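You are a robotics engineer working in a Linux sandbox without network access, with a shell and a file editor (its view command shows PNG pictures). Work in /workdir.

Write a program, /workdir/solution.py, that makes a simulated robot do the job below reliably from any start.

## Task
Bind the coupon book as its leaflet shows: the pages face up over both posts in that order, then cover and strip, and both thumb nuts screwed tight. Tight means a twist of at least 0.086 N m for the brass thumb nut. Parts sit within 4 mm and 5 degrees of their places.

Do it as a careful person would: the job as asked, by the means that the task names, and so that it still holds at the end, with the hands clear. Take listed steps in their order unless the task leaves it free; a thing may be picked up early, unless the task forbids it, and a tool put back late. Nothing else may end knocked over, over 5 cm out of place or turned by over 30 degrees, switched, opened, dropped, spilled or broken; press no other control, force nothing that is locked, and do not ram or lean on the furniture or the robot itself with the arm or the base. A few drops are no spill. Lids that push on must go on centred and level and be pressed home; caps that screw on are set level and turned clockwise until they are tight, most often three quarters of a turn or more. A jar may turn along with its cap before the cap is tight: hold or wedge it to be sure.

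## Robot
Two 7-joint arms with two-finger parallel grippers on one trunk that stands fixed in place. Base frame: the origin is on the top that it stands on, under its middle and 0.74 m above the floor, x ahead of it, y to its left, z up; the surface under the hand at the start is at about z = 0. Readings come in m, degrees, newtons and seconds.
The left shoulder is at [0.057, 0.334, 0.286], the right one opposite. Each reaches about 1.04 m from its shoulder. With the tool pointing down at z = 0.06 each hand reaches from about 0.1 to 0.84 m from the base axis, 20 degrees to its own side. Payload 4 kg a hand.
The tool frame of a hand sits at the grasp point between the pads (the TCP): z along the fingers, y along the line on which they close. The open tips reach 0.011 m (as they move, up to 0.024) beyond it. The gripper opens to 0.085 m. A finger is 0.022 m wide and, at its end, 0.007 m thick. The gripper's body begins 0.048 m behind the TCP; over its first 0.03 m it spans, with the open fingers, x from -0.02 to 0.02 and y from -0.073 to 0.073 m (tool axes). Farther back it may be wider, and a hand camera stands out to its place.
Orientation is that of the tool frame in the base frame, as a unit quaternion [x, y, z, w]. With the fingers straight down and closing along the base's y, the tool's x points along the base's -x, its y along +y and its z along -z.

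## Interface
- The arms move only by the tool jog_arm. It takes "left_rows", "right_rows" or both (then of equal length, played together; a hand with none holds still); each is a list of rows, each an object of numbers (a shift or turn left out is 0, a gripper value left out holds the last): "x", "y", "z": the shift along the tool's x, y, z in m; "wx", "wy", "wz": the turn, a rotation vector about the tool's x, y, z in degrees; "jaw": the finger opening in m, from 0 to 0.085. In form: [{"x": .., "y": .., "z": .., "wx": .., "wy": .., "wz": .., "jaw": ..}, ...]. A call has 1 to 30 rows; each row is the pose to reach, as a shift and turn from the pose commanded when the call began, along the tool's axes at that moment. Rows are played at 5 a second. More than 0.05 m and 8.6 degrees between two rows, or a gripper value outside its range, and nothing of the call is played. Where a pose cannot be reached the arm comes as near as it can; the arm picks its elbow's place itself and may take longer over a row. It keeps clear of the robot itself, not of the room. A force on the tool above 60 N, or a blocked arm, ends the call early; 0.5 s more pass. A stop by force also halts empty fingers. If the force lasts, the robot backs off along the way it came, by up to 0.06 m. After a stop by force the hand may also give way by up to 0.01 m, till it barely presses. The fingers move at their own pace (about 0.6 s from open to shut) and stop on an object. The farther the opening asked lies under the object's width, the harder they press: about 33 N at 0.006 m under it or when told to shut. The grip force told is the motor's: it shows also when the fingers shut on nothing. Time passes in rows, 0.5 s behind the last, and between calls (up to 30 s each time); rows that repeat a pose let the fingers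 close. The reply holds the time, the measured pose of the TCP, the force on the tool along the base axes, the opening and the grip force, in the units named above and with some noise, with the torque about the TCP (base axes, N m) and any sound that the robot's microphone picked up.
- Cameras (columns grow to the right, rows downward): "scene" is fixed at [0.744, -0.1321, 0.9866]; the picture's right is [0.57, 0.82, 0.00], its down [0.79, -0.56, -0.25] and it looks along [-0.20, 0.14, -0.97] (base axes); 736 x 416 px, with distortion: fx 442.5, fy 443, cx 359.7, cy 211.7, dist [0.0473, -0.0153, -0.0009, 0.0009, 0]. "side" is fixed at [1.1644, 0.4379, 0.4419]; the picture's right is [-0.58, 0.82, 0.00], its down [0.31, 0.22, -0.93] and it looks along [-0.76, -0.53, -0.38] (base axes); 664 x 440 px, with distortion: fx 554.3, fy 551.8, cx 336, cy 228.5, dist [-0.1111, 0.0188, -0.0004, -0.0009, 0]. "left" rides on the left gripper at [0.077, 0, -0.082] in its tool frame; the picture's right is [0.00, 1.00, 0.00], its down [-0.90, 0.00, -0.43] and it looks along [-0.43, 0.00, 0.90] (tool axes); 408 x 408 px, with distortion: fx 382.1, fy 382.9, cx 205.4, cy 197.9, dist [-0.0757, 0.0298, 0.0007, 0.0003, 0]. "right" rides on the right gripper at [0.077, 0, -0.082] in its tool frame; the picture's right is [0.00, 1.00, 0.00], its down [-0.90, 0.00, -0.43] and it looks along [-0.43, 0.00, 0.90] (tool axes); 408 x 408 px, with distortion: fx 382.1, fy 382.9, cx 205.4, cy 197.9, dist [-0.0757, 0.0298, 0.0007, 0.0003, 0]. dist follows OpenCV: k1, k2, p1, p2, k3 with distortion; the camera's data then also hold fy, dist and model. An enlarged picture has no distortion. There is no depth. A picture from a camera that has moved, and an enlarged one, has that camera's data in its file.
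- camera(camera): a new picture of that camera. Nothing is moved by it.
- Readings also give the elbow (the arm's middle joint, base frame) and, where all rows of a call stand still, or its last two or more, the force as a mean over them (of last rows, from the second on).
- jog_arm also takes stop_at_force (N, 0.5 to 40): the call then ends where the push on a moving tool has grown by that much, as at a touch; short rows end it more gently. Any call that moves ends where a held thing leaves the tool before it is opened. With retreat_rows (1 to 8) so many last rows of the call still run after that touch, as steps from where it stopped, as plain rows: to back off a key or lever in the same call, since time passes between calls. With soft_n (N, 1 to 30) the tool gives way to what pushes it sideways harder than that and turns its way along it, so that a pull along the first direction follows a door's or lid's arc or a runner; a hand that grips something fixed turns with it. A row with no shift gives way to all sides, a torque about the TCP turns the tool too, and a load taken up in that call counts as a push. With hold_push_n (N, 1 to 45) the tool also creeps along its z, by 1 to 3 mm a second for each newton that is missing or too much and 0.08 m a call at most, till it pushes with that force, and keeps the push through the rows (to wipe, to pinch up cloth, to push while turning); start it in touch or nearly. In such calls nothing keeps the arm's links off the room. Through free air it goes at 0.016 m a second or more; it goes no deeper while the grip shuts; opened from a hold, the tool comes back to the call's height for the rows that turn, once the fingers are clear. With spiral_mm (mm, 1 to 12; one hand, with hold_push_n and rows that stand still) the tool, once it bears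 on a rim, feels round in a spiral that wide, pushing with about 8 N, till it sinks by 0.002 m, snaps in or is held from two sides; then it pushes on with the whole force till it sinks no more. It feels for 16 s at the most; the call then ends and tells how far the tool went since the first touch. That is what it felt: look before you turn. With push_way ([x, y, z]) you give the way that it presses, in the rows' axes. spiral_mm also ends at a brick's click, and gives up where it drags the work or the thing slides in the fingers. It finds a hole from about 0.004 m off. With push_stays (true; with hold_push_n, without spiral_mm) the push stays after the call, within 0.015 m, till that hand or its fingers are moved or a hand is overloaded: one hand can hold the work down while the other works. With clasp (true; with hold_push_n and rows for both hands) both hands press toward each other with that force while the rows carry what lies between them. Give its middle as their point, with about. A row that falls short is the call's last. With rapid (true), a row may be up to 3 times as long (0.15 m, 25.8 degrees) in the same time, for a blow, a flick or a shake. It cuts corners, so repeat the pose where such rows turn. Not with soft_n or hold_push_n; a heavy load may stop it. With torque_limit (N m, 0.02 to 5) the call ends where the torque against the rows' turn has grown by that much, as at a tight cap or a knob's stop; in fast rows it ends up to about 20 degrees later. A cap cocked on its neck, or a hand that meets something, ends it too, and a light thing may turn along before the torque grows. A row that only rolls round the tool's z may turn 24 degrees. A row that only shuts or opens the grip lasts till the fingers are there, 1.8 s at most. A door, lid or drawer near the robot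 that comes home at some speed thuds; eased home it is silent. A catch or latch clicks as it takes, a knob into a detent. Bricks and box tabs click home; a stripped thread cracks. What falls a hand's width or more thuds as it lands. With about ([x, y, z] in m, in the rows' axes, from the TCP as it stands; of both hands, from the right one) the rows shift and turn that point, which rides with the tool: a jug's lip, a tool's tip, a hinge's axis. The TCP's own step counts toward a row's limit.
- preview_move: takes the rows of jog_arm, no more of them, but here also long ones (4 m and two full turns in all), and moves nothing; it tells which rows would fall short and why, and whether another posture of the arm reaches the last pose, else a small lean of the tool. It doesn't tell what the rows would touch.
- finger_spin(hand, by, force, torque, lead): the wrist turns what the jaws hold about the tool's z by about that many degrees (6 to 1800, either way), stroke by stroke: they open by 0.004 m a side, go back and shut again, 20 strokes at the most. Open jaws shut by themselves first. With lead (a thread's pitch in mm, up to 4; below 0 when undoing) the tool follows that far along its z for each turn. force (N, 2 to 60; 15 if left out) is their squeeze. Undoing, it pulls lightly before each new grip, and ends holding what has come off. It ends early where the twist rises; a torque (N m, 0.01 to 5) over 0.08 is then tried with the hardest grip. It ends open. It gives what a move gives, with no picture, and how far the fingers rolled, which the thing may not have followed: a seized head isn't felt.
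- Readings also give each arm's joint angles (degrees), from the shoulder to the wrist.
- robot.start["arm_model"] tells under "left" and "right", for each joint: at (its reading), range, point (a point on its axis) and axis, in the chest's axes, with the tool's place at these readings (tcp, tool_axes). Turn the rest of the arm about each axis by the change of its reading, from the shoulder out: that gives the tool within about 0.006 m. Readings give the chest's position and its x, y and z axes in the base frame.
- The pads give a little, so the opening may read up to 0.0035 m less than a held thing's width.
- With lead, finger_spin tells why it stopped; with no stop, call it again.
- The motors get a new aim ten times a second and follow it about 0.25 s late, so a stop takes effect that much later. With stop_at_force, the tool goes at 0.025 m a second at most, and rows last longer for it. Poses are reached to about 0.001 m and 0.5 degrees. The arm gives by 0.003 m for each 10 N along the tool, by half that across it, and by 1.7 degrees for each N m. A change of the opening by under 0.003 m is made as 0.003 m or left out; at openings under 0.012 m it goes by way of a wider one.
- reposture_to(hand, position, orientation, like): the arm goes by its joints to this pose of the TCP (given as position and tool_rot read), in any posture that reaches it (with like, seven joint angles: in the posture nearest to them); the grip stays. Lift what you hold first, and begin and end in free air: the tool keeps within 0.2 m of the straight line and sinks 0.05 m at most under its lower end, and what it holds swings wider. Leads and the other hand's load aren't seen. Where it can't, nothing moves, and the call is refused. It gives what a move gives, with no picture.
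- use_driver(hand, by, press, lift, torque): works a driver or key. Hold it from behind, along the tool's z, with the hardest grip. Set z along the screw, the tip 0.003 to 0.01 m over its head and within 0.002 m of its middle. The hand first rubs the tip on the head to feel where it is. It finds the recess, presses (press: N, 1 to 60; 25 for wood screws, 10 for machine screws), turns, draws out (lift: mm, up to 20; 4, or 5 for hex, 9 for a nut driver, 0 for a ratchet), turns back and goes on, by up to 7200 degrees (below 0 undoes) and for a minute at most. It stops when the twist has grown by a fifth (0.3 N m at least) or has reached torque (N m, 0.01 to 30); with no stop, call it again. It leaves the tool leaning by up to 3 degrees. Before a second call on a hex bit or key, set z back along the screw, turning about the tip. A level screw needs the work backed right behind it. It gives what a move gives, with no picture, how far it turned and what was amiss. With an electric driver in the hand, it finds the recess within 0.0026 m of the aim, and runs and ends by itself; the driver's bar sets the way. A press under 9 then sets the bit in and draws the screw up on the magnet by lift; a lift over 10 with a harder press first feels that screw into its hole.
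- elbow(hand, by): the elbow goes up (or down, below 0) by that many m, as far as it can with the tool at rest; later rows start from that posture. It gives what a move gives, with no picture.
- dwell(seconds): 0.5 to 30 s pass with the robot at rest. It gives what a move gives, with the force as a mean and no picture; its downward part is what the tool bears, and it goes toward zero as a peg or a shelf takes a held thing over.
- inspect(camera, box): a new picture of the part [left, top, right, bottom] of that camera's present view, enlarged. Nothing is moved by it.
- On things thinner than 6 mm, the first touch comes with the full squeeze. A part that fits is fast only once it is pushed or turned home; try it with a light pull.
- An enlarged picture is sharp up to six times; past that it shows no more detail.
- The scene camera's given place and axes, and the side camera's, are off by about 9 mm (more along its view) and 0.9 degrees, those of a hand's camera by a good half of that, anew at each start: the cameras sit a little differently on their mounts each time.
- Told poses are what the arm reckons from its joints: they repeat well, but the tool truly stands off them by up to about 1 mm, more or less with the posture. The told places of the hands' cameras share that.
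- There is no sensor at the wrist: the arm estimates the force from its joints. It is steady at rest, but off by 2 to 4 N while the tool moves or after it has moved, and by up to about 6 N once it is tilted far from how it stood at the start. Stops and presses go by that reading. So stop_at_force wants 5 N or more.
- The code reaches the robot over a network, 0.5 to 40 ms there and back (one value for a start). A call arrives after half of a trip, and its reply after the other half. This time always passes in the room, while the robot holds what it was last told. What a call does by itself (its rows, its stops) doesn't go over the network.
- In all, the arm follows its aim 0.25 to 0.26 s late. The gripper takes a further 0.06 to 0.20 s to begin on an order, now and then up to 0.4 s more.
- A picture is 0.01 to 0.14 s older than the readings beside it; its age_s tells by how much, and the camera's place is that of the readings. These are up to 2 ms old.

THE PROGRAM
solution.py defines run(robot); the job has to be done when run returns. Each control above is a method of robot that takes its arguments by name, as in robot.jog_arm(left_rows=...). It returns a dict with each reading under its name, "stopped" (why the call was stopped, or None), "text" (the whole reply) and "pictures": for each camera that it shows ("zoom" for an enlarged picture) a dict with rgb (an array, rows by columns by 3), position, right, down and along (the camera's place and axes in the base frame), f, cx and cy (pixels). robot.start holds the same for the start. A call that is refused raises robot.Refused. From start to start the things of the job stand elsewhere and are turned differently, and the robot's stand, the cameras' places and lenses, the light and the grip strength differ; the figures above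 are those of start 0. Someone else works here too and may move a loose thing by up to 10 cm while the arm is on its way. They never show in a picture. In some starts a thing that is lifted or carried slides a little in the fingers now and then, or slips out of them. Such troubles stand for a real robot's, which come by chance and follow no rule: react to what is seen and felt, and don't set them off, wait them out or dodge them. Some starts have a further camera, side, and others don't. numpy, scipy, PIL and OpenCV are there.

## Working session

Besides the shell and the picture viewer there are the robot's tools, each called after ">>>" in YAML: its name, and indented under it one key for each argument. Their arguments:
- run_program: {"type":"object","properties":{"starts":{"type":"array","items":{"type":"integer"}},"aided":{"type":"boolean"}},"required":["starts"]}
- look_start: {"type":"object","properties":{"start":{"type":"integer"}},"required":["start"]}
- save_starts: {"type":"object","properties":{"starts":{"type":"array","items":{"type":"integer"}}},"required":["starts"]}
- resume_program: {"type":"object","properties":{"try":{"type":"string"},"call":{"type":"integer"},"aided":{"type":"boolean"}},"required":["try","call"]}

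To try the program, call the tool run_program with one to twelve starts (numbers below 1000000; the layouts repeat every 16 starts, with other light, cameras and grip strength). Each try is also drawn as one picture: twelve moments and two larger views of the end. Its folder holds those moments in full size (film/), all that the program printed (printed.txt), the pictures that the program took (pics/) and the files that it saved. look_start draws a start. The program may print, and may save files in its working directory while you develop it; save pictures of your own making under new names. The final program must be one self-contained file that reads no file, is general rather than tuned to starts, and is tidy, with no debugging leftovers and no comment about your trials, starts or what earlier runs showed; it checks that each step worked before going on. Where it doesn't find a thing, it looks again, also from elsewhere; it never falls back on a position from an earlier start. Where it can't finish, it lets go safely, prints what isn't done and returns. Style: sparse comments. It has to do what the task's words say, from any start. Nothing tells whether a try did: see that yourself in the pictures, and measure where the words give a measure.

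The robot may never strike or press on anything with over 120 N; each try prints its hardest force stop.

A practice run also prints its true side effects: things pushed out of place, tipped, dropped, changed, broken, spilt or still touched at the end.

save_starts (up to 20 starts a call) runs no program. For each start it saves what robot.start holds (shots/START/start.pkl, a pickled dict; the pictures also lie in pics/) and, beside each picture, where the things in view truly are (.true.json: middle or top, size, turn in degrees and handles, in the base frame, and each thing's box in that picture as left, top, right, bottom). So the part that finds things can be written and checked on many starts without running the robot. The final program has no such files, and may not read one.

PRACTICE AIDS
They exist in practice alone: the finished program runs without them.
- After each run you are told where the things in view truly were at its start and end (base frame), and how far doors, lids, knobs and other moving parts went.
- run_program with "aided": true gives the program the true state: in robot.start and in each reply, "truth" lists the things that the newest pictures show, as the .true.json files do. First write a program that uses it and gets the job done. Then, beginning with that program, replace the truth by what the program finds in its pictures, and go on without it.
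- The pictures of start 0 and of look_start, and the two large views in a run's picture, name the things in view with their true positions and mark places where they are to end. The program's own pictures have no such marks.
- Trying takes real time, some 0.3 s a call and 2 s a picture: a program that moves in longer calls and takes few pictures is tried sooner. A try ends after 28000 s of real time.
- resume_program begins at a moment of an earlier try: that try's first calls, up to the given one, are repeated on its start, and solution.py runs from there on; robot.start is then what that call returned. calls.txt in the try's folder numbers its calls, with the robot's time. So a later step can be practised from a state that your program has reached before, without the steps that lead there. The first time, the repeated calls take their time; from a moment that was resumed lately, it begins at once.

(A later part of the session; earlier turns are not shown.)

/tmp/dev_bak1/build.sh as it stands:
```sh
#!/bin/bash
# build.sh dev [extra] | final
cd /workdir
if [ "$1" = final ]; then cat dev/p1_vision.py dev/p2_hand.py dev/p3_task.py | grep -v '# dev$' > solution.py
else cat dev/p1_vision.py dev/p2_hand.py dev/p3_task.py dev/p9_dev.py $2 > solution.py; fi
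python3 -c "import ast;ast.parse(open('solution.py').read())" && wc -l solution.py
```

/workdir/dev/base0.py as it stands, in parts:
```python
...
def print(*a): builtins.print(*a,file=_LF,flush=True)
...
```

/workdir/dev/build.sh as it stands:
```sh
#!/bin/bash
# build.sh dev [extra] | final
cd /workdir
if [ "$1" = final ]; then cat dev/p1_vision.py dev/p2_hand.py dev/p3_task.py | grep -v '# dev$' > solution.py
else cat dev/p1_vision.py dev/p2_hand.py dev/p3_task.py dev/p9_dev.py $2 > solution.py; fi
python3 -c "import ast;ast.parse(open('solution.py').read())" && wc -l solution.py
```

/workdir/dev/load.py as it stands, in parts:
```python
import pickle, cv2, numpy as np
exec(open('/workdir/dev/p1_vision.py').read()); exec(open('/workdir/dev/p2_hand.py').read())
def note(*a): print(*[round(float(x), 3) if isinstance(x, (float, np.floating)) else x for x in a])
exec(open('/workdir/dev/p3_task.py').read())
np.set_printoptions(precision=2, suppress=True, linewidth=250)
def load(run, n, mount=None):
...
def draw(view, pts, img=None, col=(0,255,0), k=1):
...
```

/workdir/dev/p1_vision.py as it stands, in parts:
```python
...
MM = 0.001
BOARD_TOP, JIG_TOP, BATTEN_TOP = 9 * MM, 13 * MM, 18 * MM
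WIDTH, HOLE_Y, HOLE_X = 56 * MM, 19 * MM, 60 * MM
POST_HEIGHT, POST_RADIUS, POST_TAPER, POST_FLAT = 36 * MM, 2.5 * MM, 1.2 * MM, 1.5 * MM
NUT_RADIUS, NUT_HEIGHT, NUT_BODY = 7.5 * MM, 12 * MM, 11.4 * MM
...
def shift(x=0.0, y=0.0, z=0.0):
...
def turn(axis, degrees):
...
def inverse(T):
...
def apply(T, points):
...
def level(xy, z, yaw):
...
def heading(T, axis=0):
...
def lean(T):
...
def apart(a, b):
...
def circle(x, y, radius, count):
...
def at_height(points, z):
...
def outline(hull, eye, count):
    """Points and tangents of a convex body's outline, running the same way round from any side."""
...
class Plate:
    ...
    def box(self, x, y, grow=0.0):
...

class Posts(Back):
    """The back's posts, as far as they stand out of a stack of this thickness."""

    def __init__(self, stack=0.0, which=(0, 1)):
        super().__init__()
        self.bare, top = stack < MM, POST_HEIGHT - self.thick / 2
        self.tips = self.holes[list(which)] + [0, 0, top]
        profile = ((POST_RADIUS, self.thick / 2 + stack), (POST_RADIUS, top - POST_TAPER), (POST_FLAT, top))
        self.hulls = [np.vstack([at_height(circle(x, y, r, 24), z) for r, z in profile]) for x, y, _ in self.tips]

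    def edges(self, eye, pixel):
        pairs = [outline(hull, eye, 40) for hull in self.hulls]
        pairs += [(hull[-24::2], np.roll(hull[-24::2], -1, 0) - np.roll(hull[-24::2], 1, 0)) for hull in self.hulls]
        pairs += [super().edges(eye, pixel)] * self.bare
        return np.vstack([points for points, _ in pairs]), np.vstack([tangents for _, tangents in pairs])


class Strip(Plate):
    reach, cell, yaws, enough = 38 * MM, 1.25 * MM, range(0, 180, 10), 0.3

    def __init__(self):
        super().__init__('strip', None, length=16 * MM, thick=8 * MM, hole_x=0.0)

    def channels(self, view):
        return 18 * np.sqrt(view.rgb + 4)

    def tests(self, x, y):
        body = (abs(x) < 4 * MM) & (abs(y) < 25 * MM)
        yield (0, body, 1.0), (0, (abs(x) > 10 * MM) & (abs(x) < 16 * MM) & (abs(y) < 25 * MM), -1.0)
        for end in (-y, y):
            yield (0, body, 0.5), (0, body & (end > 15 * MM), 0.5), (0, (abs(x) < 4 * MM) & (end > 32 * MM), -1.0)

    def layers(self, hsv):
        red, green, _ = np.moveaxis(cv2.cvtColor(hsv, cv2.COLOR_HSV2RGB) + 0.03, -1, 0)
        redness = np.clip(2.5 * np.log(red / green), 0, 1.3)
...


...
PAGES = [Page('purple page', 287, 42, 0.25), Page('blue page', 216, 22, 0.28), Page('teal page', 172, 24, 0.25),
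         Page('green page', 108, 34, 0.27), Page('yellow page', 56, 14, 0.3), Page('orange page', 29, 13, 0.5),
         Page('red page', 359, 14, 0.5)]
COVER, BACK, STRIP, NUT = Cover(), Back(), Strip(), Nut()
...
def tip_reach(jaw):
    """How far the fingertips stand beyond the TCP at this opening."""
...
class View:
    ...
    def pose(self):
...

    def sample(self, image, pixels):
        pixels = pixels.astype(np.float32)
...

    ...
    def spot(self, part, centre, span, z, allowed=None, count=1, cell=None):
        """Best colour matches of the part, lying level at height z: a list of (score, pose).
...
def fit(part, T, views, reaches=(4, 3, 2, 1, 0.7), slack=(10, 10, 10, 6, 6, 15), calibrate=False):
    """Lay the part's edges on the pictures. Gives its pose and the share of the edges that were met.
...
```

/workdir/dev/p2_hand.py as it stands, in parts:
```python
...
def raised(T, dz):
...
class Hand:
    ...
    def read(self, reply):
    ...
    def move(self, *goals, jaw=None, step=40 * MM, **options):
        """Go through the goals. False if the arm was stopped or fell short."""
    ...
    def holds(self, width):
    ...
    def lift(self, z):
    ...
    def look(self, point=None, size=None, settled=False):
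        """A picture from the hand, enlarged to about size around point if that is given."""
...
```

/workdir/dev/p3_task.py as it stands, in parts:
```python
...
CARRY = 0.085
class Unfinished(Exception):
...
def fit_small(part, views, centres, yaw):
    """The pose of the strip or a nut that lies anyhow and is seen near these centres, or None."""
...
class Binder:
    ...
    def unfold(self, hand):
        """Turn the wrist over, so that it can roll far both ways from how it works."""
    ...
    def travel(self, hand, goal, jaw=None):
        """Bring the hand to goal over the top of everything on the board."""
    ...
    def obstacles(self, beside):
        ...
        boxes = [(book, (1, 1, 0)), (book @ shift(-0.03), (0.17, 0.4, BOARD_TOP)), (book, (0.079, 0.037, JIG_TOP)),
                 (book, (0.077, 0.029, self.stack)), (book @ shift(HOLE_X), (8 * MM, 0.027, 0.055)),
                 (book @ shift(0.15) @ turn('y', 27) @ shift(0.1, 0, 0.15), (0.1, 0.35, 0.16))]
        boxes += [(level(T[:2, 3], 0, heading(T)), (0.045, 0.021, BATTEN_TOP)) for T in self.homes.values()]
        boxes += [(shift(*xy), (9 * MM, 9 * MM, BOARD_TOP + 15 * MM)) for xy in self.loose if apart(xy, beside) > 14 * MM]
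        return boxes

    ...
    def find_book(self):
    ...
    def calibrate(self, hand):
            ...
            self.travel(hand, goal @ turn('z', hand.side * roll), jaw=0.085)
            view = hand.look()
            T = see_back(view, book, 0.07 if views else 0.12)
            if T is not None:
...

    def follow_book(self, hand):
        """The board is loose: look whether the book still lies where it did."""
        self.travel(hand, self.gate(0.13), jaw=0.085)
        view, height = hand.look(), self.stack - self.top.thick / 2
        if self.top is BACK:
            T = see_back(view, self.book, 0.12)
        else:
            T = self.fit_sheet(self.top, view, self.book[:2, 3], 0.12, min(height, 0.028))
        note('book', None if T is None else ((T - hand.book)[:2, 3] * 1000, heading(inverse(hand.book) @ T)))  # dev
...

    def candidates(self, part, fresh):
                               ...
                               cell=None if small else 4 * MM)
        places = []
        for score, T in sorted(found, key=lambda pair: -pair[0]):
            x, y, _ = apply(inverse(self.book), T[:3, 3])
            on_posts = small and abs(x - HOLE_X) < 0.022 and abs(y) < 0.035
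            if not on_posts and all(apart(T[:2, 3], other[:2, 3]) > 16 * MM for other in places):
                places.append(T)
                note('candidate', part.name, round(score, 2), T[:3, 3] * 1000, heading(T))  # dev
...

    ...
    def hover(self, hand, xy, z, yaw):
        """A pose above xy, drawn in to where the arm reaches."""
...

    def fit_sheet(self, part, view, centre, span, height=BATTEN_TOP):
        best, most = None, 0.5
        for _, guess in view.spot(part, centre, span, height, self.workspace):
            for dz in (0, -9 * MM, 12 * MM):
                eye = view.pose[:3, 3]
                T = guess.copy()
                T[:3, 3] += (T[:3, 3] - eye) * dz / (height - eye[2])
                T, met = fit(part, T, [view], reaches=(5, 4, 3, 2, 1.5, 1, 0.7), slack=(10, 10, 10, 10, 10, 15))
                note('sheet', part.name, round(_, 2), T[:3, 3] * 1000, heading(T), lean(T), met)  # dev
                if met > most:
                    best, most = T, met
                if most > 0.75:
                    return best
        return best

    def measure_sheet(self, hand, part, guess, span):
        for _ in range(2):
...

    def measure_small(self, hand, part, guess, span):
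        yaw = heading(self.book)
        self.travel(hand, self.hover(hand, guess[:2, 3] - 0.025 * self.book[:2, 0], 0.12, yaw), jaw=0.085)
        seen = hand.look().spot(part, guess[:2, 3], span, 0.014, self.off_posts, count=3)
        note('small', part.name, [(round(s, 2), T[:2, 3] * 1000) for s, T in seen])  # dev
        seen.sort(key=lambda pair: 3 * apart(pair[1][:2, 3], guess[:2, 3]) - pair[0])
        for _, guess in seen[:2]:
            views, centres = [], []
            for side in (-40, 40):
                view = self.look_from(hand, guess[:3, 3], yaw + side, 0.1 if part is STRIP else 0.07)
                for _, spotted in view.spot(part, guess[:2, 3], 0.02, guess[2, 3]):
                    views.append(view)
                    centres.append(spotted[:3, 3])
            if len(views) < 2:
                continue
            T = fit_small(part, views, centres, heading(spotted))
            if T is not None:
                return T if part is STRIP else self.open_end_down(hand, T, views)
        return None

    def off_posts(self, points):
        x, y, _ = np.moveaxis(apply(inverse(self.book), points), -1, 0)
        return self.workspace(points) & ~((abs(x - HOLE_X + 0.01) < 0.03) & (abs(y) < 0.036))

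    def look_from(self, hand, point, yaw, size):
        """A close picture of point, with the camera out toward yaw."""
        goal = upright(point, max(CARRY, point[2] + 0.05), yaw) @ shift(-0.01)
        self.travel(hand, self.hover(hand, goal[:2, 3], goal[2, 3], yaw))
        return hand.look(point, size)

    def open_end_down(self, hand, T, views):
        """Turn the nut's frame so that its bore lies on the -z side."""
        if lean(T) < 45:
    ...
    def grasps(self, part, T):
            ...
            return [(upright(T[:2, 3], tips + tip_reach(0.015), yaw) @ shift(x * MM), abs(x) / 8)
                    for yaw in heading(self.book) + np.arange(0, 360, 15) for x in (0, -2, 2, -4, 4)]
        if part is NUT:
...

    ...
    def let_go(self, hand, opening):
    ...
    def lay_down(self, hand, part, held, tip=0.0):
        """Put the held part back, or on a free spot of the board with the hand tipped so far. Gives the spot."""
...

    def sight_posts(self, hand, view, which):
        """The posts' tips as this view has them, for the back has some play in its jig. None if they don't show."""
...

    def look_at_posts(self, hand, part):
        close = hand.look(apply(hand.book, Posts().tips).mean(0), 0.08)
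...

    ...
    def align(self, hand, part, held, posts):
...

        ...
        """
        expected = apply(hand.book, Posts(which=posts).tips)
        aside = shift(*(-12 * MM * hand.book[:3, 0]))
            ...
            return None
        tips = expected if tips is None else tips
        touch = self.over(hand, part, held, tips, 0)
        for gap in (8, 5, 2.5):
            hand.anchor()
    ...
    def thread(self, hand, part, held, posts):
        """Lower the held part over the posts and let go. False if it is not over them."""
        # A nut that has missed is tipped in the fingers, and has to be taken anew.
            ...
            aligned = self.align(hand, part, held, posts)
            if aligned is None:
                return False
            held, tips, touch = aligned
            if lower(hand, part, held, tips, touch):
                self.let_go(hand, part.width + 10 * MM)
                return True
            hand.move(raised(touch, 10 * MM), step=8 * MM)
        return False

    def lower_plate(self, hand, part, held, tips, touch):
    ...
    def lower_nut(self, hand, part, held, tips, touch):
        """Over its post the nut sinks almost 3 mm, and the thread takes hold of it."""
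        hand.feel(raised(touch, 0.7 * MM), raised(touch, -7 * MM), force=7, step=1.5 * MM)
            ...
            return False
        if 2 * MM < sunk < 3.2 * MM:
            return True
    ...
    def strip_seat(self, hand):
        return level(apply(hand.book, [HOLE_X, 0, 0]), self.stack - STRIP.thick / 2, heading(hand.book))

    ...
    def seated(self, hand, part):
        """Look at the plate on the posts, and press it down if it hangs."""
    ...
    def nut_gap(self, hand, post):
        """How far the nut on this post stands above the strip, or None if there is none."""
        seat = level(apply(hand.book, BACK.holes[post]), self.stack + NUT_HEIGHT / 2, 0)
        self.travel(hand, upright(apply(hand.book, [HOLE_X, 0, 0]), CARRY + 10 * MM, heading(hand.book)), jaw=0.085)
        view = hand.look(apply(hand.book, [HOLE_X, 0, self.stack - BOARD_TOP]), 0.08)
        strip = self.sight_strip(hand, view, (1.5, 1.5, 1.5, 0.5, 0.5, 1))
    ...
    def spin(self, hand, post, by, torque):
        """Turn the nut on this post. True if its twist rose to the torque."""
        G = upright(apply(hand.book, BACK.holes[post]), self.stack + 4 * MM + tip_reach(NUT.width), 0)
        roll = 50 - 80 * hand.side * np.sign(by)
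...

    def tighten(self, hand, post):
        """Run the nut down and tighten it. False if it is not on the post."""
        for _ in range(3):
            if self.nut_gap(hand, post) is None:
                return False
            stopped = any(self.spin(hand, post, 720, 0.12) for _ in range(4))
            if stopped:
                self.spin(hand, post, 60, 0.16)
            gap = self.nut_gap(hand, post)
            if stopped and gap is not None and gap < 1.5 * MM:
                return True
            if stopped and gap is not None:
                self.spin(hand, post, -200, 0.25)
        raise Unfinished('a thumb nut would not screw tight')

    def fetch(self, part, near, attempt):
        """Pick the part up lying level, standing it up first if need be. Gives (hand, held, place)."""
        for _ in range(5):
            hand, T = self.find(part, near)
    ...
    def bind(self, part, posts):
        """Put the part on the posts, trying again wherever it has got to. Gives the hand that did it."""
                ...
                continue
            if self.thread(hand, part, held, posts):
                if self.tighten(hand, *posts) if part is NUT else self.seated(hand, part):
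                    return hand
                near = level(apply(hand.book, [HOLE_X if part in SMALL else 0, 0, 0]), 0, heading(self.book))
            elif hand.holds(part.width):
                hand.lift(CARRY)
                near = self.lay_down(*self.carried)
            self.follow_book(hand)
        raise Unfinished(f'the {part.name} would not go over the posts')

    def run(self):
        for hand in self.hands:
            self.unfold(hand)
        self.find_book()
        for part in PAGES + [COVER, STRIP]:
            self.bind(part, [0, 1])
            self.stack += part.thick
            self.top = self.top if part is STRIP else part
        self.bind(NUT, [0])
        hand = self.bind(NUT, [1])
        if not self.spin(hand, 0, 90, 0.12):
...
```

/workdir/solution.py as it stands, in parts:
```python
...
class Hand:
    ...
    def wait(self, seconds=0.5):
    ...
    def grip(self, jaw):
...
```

View /tmp/a.png

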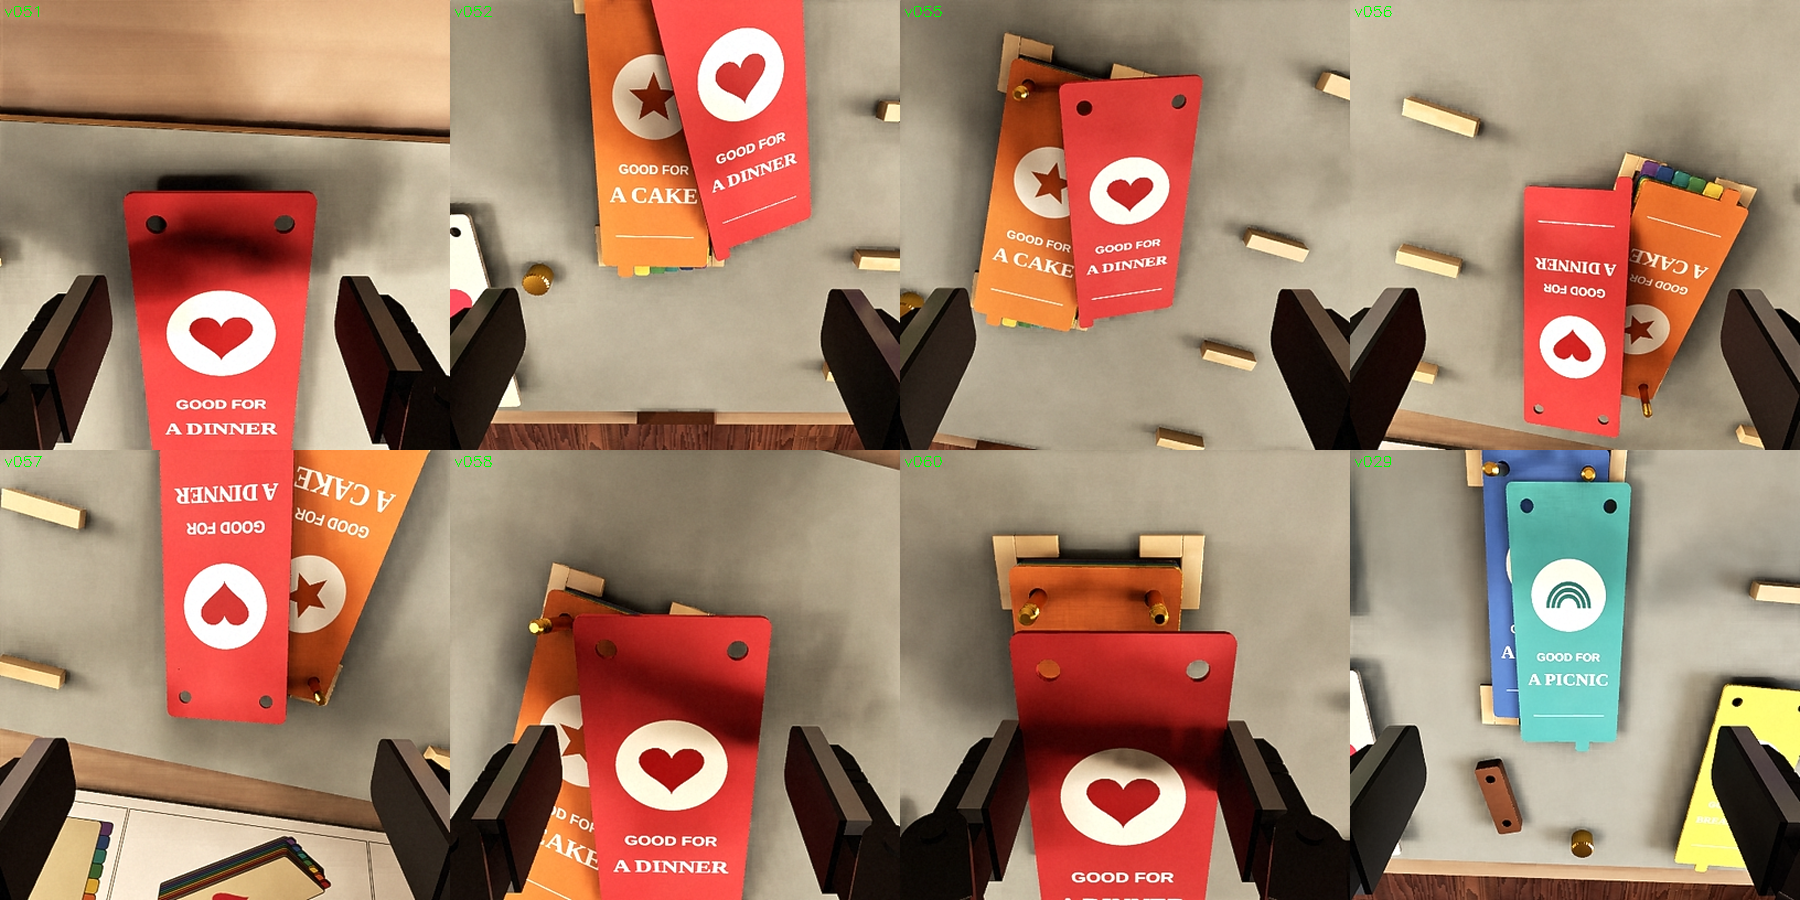

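```bash
cd /workdir && cat > /tmp/t.py <<'E'
exec(open('/workdir/dev/load.py').read())
import time
B=level(np.array([451.97,43.34])*MM,0.0105,135.102)
ims=[]
for n in (49,52,55,58,60):
    v=load('018_start21',n)
    T=B.copy(); T[2,3]=0.023
    im=draw(v,np.vstack([apply(T,at_height(PAGES[5].rim,MM)),apply(B,Posts().tips)]))
    ims.append(cv2.resize(im,(400,400)))
cv2.imwrite('/tmp/a.png',np.hstack(ims))
part=PAGES[6]
for n,c in ((52,(470,70)),(55,(456,75)),(56,(470,70)),(57,(470,70))):
    v=load('018_start21',n)
    for s,g in v.spot(part,np.array(c)*MM,0.11,BATTEN_TOP):
        t=time.time();res=[]
        for dz,pitch,roll in ((0,0,0),(-9,0,0),(12,0,0),(12,-15,0),(12,15,0),(12,0,15),(12,0,-15)):
            eye=v.pose[:3,3];T=g.copy();T[:3,3]+=(T[:3,3]-eye)*dz*MM/(BATTEN_TOP-eye[2])
            T=T@turn('y',pitch)@turn('x',roll)
            T,_=fit(part,T,[v],reaches=(8,7,6,5,4,3),slack=(12,12,15,15,15,15))
            T,m=fit(part,T,[v],reaches=(4,3,2,1.5,1,0.7),slack=(10,10,10,10,10,15))
            res.append((m,T))
        m,T=max(res,key=lambda r:r[0])
        print(n,round(s,2),round(heading(g)),T[:3,3]*1000,round(heading(T),1),round(lean(T),1),np.array([r[0] for r in res]),round(time.time()-t,2))
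E
python3 /tmp/t.py
```

```text
52 0.7 144 [468.2   70.75  30.11] 148.6 18.2 [0.95 0.95 0.95 0.95 0.95 0.95 0.95] 0.41
55 0.73 144 [468.06  70.77  32.02] 148.8 18.3 [0.87 0.87 0.87 0.87 0.87 0.87 0.87] 0.27
56 0.6 -30 [436.25  90.    38.19] -31.3 16.2 [0.4  0.33 0.64 0.39 0.64 0.64 0.42] 0.24
57 0.6 150 [467.94  71.16  30.86] 149.0 18.9 [0.87 0.87 0.88 0.87 0.87 0.87 0.87] 0.26
```

View /tmp/a.png

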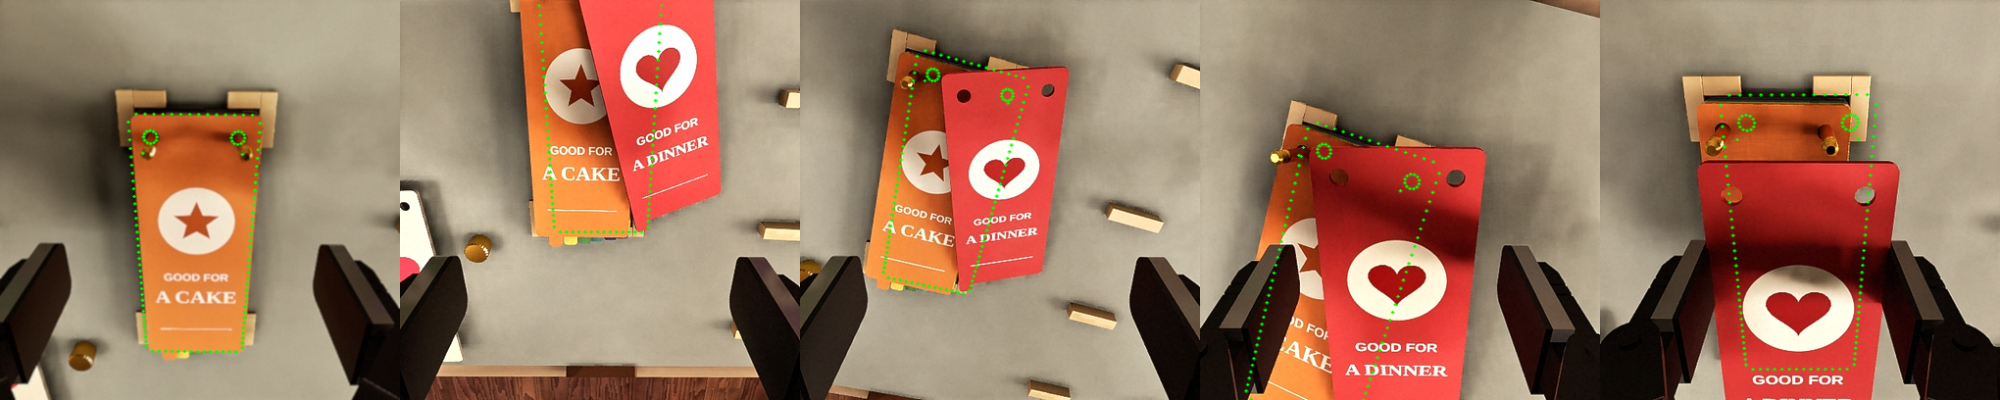

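```bash
cd /workdir && cp -r dev /tmp/dev_018 && python3 - <<'E'
def sub(p, a, b, n=1):
    assert p.count(a) >= 1, a
    assert n != 1 or p.count(a) == 1, ('many', a)
    return p.replace(a, b)
p=open('dev/p1_vision.py').read()
a=p.index("class Posts"); b=p.index("class Strip")
p=p[:a]+'''class Posts(Back):
    """The bare back with its posts, or the threaded ends of some posts alone."""

    def __init__(self, ends=None):
        super().__init__()
        self.bare, top = ends is None, POST_HEIGHT - self.thick / 2
        self.tips = self.holes[[0, 1] if self.bare else ends] + [0, 0, top]
        foot = self.thick / 2 if self.bare else top - POST_THREAD
        profile = ((POST_RADIUS, foot), (POST_RADIUS, top - POST_TAPER), (POST_FLAT, top))
        self.hulls = [np.vstack([at_height(circle(x, y, r, 24), z) for r, z in profile]) for x, y, _ in self.tips]

    def edges(self, eye, pixel):
        pairs = [outline(hull, eye, 40) for hull in self.hulls]
        pairs += [(hull[-24::2], np.roll(hull[-24::2], -1, 0) - np.roll(hull[-24::2], 1, 0)) for hull in self.hulls]
        pairs += [super().edges(eye, pixel)] * self.bare
        return np.vstack([points for points, _ in pairs]), np.vstack([tangents for _, tangents in pairs])


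'''+p[b:]
p=sub(p,"POST_HEIGHT, POST_RADIUS, POST_TAPER, POST_FLAT = 36 * MM, 2.5 * MM, 1.2 * MM, 1.5 * MM","POST_HEIGHT, POST_RADIUS, POST_THREAD, POST_TAPER, POST_FLAT = 36 * MM, 2.5 * MM, 6.5 * MM, 1.2 * MM, 1.5 * MM")
p=sub(p,'''    def sample(self, image, pixels):''','''    def slide(self, T, z):
        """The pose moved along the camera's ray to the height z."""
        ray = T[:3, 3] - self.pose[:3, 3]
        return shift(*(ray * (z - T[2, 3]) / ray[2])) @ T

    def sample(self, image, pixels):''')
open('dev/p1_vision.py','w').write(p)

p=open('dev/p3_task.py').read()
p=sub(p,'''                 (book, (0.077, 0.029, self.stack)), (book @ shift(HOLE_X), (8 * MM, 0.027, 0.055)),
                 (book @ shift(0.15) @ turn('y', 27) @ shift(0.1, 0, 0.15), (0.1, 0.35, 0.16))]
''','''                 (book, (0.077, 0.033, self.stack)), (book @ shift(HOLE_X), (8 * MM, 0.027, self.stack + STRIP.thick)),
                 (book @ shift(0.15) @ turn('y', 27) @ shift(0.1, 0, 0.15), (0.1, 0.35, 0.16))]
        boxes += [(book @ shift(*hole), (NUT_RADIUS, NUT_RADIUS, 0.055)) for hole in BACK.holes]
''')
p=sub(p,'''        view, height = hand.look(), self.stack - self.top.thick / 2
''','''        view = hand.look()
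''')
p=sub(p,"self.book[:2, 3], 0.12, min(height, 0.028))","self.book[:2, 3], 0.12, self.stack - self.top.thick / 2)")
p=sub(p,'''        places = []
        for score, T in sorted(found, key=lambda pair: -pair[0]):
            x, y, _ = apply(inverse(self.book), T[:3, 3])
            on_posts = small and abs(x - HOLE_X) < 0.022 and abs(y) < 0.035
            if not on_posts and all(apart(T[:2, 3], other[:2, 3]) > 16 * MM for other in places):
''','''        places = []
        for score, T in sorted(found, key=lambda pair: 0.6 * (part is NUT and self.by_post(pair[1], 0.022)) - pair[0]):
            if all(apart(T[:2, 3], other[:2, 3]) > 16 * MM for other in places):
''')
a=p.index("    def fit_sheet"); b=p.index("    def measure_sheet")
p=p[:a]+'''    def fit_sheet(self, part, view, centre, span, height=BATTEN_TOP):
        best, most = None, 0.5
        for _, guess in view.spot(part, centre, span, height, self.workspace):
            other_way = guess @ shift(2 * part.mark[:, 0].mean()) @ turn('z', 180)
            for start, dz in itertools.product((guess, other_way), (0, -9 * MM, 12 * MM)):
                T, _ = fit(part, view.slide(start, height + dz), [view], reaches=(8, 7, 6, 5, 4, 3), slack=[14] * 6)
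                T, met = fit(part, T, [view], reaches=(4, 3, 2, 1.5, 1, 0.7), slack=[10] * 6)
                note('sheet', part.name, T[:3, 3] * 1000, heading(T), lean(T), met)  # dev
                if met > most:
                    best, most = T, met
                if most > 0.75:
                    break
        return best

'''+p[b:]
a=p.index("    def measure_small"); b=p.index("    def look_from")
p=p[:a]+'''    def measure_small(self, hand, part, guess, span):
        yaw = heading(self.book)
        size, stray = (0.1, 0.02) if part is STRIP else (0.07, 0.013)
        self.travel(hand, self.hover(hand, guess[:2, 3] - 0.025 * self.book[:2, 0], 0.12, yaw), jaw=0.085)
        wide = hand.look()
        seen = [(score, self.onto_book(wide, T))
                for score, T in wide.spot(part, guess[:2, 3], span, 0.014, self.workspace, count=4)]
        note('small', part.name, [(round(s, 2), T[:3, 3] * 1000) for s, T in seen])  # dev
        seen.sort(key=lambda pair: 3 * apart(pair[1][:2, 3], guess[:2, 3]) - pair[0])
        for _, rough in seen[:3 if self.by_post(guess, 0.06) else 2]:
            views, centres = [], []
            for side in (-40, 40):
                view = self.look_from(hand, rough[:3, 3], yaw + side, size)
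                for _, spotted in view.spot(part, rough[:2, 3], stray, rough[2, 3]):
                    views.append(view)
                    centres.append(spotted[:3, 3])
            T = fit_small(part, views, centres, heading(spotted)) if len(views) == 2 else None
            if T is not None and part is STRIP:
                return T
            if T is not None and not self.by_post(T, 4 * MM):
                return self.open_end_down(hand, T, views)
        return None

    def onto_book(self, view, T):
        """Where a small part that is seen at T lies, if the book is under it."""
        high = view.slide(T, self.stack + 5 * MM)
        return high if BACK.box(*apply(inverse(self.book), high[:3, 3])[:2]) else T

    def by_post(self, T, reach):
        return min(apart(T[:2, 3], post) for post in apply(self.book, BACK.holes)) < reach

'''+p[b:]
p=sub(p,"for x in (0, -2, 2, -4, 4)]","for x in (0, -2, 2, -4, 4, -6, 6)]")
a=p.index("    def sight_posts"); b=p.index("    def look_at_posts")
p=p[:a]+'''    def sight_posts(self, hand, view, posts):
        """The posts' tips as this view has them, for the back has some play in its jig. None if they don't show."""
        ends, best, most = Posts(posts), None, 0.5
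        for x, y in sorted(itertools.product(range(-3, 4), repeat=2), key=np.linalg.norm):
            T, met = fit(ends, hand.book @ shift(x * MM, y * MM), [view], reaches=(1.5, 1.2, 1, 0.7, 0.5, 0.4),
                         slack=(1.5, 1.5, 0.7, 0.3, 0.1, 1))
            if met > most:
                best, most = T, met
            if most > 0.72:
                break
        note('posts', None if best is None else (apply(inverse(hand.book), apply(best, ends.tips)) - ends.tips).ravel() * 1000, most, (x, y))  # dev
        return None if best is None else apply(best, ends.tips)

'''+p[b:]
p=sub(p,"Posts(which=posts).tips","Posts(posts).tips")
p=sub(p,'''        tips = expected if tips is None else tips
''','''        tips = expected if tips is None else tips
        hand.book = shift(*(tips - expected).mean(0)[:2]) @ hand.book
''')
p=sub(p,"if 2 * MM < sunk < 3.2 * MM:","if 2 * MM < sunk < 3.6 * MM:")
p=sub(p,'"""Over its post the nut sinks almost 3 mm,','"""Over its post the nut sinks about 3 mm,')
p=sub(p,"self.stack - STRIP.thick / 2, heading(hand.book))","self.stack + STRIP.thick / 2, heading(hand.book))")
p=sub(p,"self.stack + NUT_HEIGHT / 2, 0)","self.stack + STRIP.thick + NUT_HEIGHT / 2, 0)")
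p=sub(p,"view = hand.look(apply(hand.book, [HOLE_X, 0, self.stack - BOARD_TOP]), 0.08)","view = hand.look(raised(self.strip_seat(hand), 5 * MM)[:3, 3], 0.08)")
p=sub(p,"self.stack + 4 * MM + tip_reach(NUT.width), 0)","self.stack + STRIP.thick + 4 * MM + tip_reach(NUT.width), 0)")
a=p.index("    def tighten"); b=p.index("    def fetch")
p=p[:a]+'''    def tighten(self, hand, post):
        """Run the nut down and tighten it. False if it is not on the post."""
        jammed = False
        for _ in range(3):
            if self.nut_gap(hand, post) is None:
                return False
            if jammed:
                self.spin(hand, post, -200, 0.25)
            stopped = any(self.spin(hand, post, 720, 0.12) for _ in range(4))
            if stopped:
                self.spin(hand, post, 60, 0.16)
            gap = self.nut_gap(hand, post)
            jammed = stopped and gap is not None and gap > 2.5 * MM
            if stopped and gap is not None and not jammed:
                return True
        raise Unfinished('a thumb nut would not screw tight')

'''+p[b:]
a=p.index("            if self.thread(hand, part, held, posts):"); b=p.index("        self.bind(NUT, [0])")
p=p[:a]+'''            self.thread(hand, part, held, posts)
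            if hand.holds(part.width):
                hand.lift(CARRY)
                near = self.lay_down(*self.carried)
            else:
                near = level(apply(hand.pose, held[:3, 3]), 0, heading(self.book))
                if self.tighten(hand, *posts) if part is NUT else self.seated(hand, part):
                    return hand
            self.follow_book(hand)
        raise Unfinished(f'the {part.name} would not go over the posts')

    def run(self):
        for hand in self.hands:
            self.unfold(hand)
        self.find_book()
        for sheet in PAGES + [COVER]:
            self.bind(sheet, [0, 1])
            self.top, self.stack = sheet, self.stack + sheet.thick
        self.bind(STRIP, [0, 1])
'''+p[b:]
p=sub(p,'''"""Lower the held part over the posts and let go. False if it is not over them."""''','''"""Lower the held part over the posts, and let go if it is over them."""''')
p=sub(p,'''            if aligned is None:
                return False
            held, tips, touch = aligned
            if lower(hand, part, held, tips, touch):
                self.let_go(hand, part.width + 10 * MM)
                return True
            hand.move(raised(touch, 10 * MM), step=8 * MM)
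        return False
''','''            if aligned is None:
                return
            held, tips, touch = aligned
            if lower(hand, part, held, tips, touch):
                self.let_go(hand, part.width + 10 * MM)
                return
            hand.move(raised(touch, 10 * MM), step=8 * MM)
''')
open('dev/p3_task.py','w').write(p)
E
cat > /tmp/t.py <<'E'
exec(open('/workdir/dev/load.py').read())
import re
for run in ('018_start19','018_start18','018_start20','018_start31'):
    pics=[];books={};post=0
    for line in open(f'/workdir/runs/{run}/log.txt'):
        nums=[float(x) for x in re.findall(r'-?\d+\.?\d*(?:e-?\d+)?',line)]
        if line.startswith('  picture'): pics.append(int(nums[0]))
        if line.startswith('mount'): books[line.split()[1]]=level(np.array(nums[6:8])*MM,0.0105,nums[9])
        if line.startswith('held'): part=line.split()[1]
        if line.startswith('spin'): post=1
        if line.startswith('posts') and part=='nut':
            n=pics[-1]; v=load(run,n); p=pickle.load(open(f'/workdir/runs/{run}/v{n:03d}.pkl','rb')); B=books[p['hand'][0]]
            P=Posts([post]);res=[]
            for x in range(-3,4):
              for y in range(-3,4):
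                T,m=fit(P,B@shift(x*MM,y*MM),[v],reaches=(1.5,1.2,1,0.7,0.5,0.4),slack=(1.5,1.5,0.7,0.3,0.1,1))
                res.append((m,(apply(inverse(B),apply(T,P.tips))-P.tips).mean(0)*1000))
            res.sort(key=lambda r:-r[0]); b=res[0]
            far=max([r[0] for r in res if np.hypot(*(r[1]-b[1])[:2])>=0.9]+[0])
            print(run,n,round(b[0],2),b[1],'false',round(far,2),'| was',line.strip())
E
python3 /tmp/t.py
```

```text
018_start19 77 0.8 [ 0.13 -0.35  0.18] false 0.59 | was posts [-0.38 -0.3   0.01] 0.79 (0, 0)
018_start19 85 0.78 [-0.11 -0.21  0.2 ] false 0.61 | was posts [-0.57 -0.1   0.09] 0.781 (0, 0)
018_start19 97 0.79 [0.07 0.14 0.27] false 0.63 | was posts [-0.44  0.19  0.06] 0.78 (0, 0)
018_start18 80 0.69 [-0.27 -0.18  0.01] false 0.53 | was posts [-0.66 -0.24  0.12] 0.742 (0, 0)
018_start18 93 0.78 [-0.15  0.33  0.07] false 0.33 | was posts [-0.39  0.26 -0.02] 0.827 (0, 0)
018_start20 82 0.84 [-0.61  0.66  0.17] false 0.52 | was posts [-0.78  0.68  0.19] 0.854 (0, 0)
018_start20 94 0.82 [-0.2  -0.26 -0.01] false 0.55 | was posts [-0.3  -0.26 -0.01] 0.813 (0, 0)
018_start31 99 0.82 [-0.09 -0.27  0.17] false 0.62 | was posts [-0.48 -0.25  0.14] 0.782 (0, 0)
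018_start31 114 0.89 [-0.   -0.4   0.08] false 0.57 | was posts [-0.08 -0.41  0.13] 0.819 (0, 0)
```

```bash
cd /workdir && python3 - <<'E'
p=open('dev/p1_vision.py').read()
a=p.index("class Posts"); b=p.index("class Strip")
p=p[:a]+'''class Posts(Back):
    """The bare back with its posts, or the threaded ends of some posts alone."""

    def __init__(self, ends=None):
        super().__init__()
        self.bare, top = ends is None, POST_HEIGHT - self.thick / 2
        self.tips = self.holes[[0, 1] if self.bare else ends] + [0, 0, top]
        self.foot = self.thick / 2 if self.bare else top - POST_THREAD
        profile = ((POST_RADIUS, self.foot), (POST_RADIUS, top - POST_TAPER), (POST_FLAT, top))
        self.hulls = [np.vstack([at_height(circle(x, y, r, 24), z) for r, z in profile]) for x, y, _ in self.tips]

    def edges(self, eye, pixel):
        pairs = [outline(hull, eye, 40) for hull in self.hulls]
        pairs += [(hull[-24::2], np.roll(hull[-24::2], -1, 0) - np.roll(hull[-24::2], 1, 0)) for hull in self.hulls]
        pairs += [super().edges(eye, pixel)] * self.bare
        points, tangents = (np.vstack(half) for half in zip(*pairs))
        real = self.bare | (points[:, 2] > self.foot + 0.1 * MM)
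        return points[real], tangents[real]


'''+p[b:]
p=p.replace("2.5 * MM, 6.5 * MM, 1.2 * MM","2.5 * MM, 7.5 * MM, 1.2 * MM")
open('dev/p1_vision.py','w').write(p)
E
python3 /tmp/t.py
```

```text
018_start19 77 0.87 [-0.34 -0.29  0.05] false 0.56 | was posts [-0.38 -0.3   0.01] 0.79 (0, 0)
018_start19 85 0.84 [-0.54 -0.11  0.13] false 0.57 | was posts [-0.57 -0.1   0.09] 0.781 (0, 0)
018_start19 97 0.85 [-0.42  0.18  0.08] false 0.5 | was posts [-0.44  0.19  0.06] 0.78 (0, 0)
018_start18 80 0.78 [-0.64 -0.24  0.14] false 0.51 | was posts [-0.66 -0.24  0.12] 0.742 (0, 0)
018_start18 93 0.82 [-0.33  0.3   0.09] false 0.56 | was posts [-0.39  0.26 -0.02] 0.827 (0, 0)
018_start20 82 0.93 [-0.78  0.68  0.18] false 0.54 | was posts [-0.78  0.68  0.19] 0.854 (0, 0)
018_start20 94 0.9 [-0.27 -0.26  0.03] false 0.59 | was posts [-0.3  -0.26 -0.01] 0.813 (0, 0)
018_start31 99 0.89 [-0.47 -0.25  0.16] false 0.61 | was posts [-0.48 -0.25  0.14] 0.782 (0, 0)
018_start31 114 0.95 [ 0.01 -0.41  0.26] false 0.55 | was posts [-0.08 -0.41  0.13] 0.819 (0, 0)
```

```bash
cd /workdir && sed -i 's/ends, best, most = Posts(posts), None, 0.5$/ends, best, most = Posts(posts), None, 0.55/' dev/p3_task.py && cat > dev/x2.py <<'E'


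_look = Binder.look_at_posts
_count = {}
def _dropping(self, hand, part):
    rng = self.__dict__.setdefault('rng', np.random.default_rng(int(self.robot.start['pictures']['scene']['rgb'].sum()) % 100000))
    due = self.__dict__.setdefault('due', {PAGES[rng.integers(7)].name: {0}, 'cover': {0}, 'strip': {0}, 'nut': {0, 2}})
    if hand.aim[2, 3] > 0.07 and apart(hand.aim[:2, 3], self.__dict__.get('last', (0, 0))) > -1 and self.__dict__.pop('fresh', False):
        k = _count[part.name] = _count.get(part.name, -1) + 1
        if k in due.get(part.name, ()):
            off = rng.uniform(-1, 1, 2) * [0.008, 0.014]
            note('INJECT drop', part.name, off * 1000)
            hand.move(shift(*(hand.book[:3, :2] @ off)) @ hand.aim)
            hand.grip(part.width + 8 * MM); hand.wait(); hand.move(raised(hand.aim, 0.02)); hand.grip(part.width - 3 * MM)
    return _look(self, hand, part)
Binder.look_at_posts = _dropping
_thread = Binder.thread
def _fresh(self, *a):
    self.fresh = True
    return _thread(self, *a)
Binder.thread = _fresh
E
dev/build.sh dev dev/x2.py && python3 -m pyflakes solution.py 2>/dev/null | head
```

```text
1420 solution.py
```

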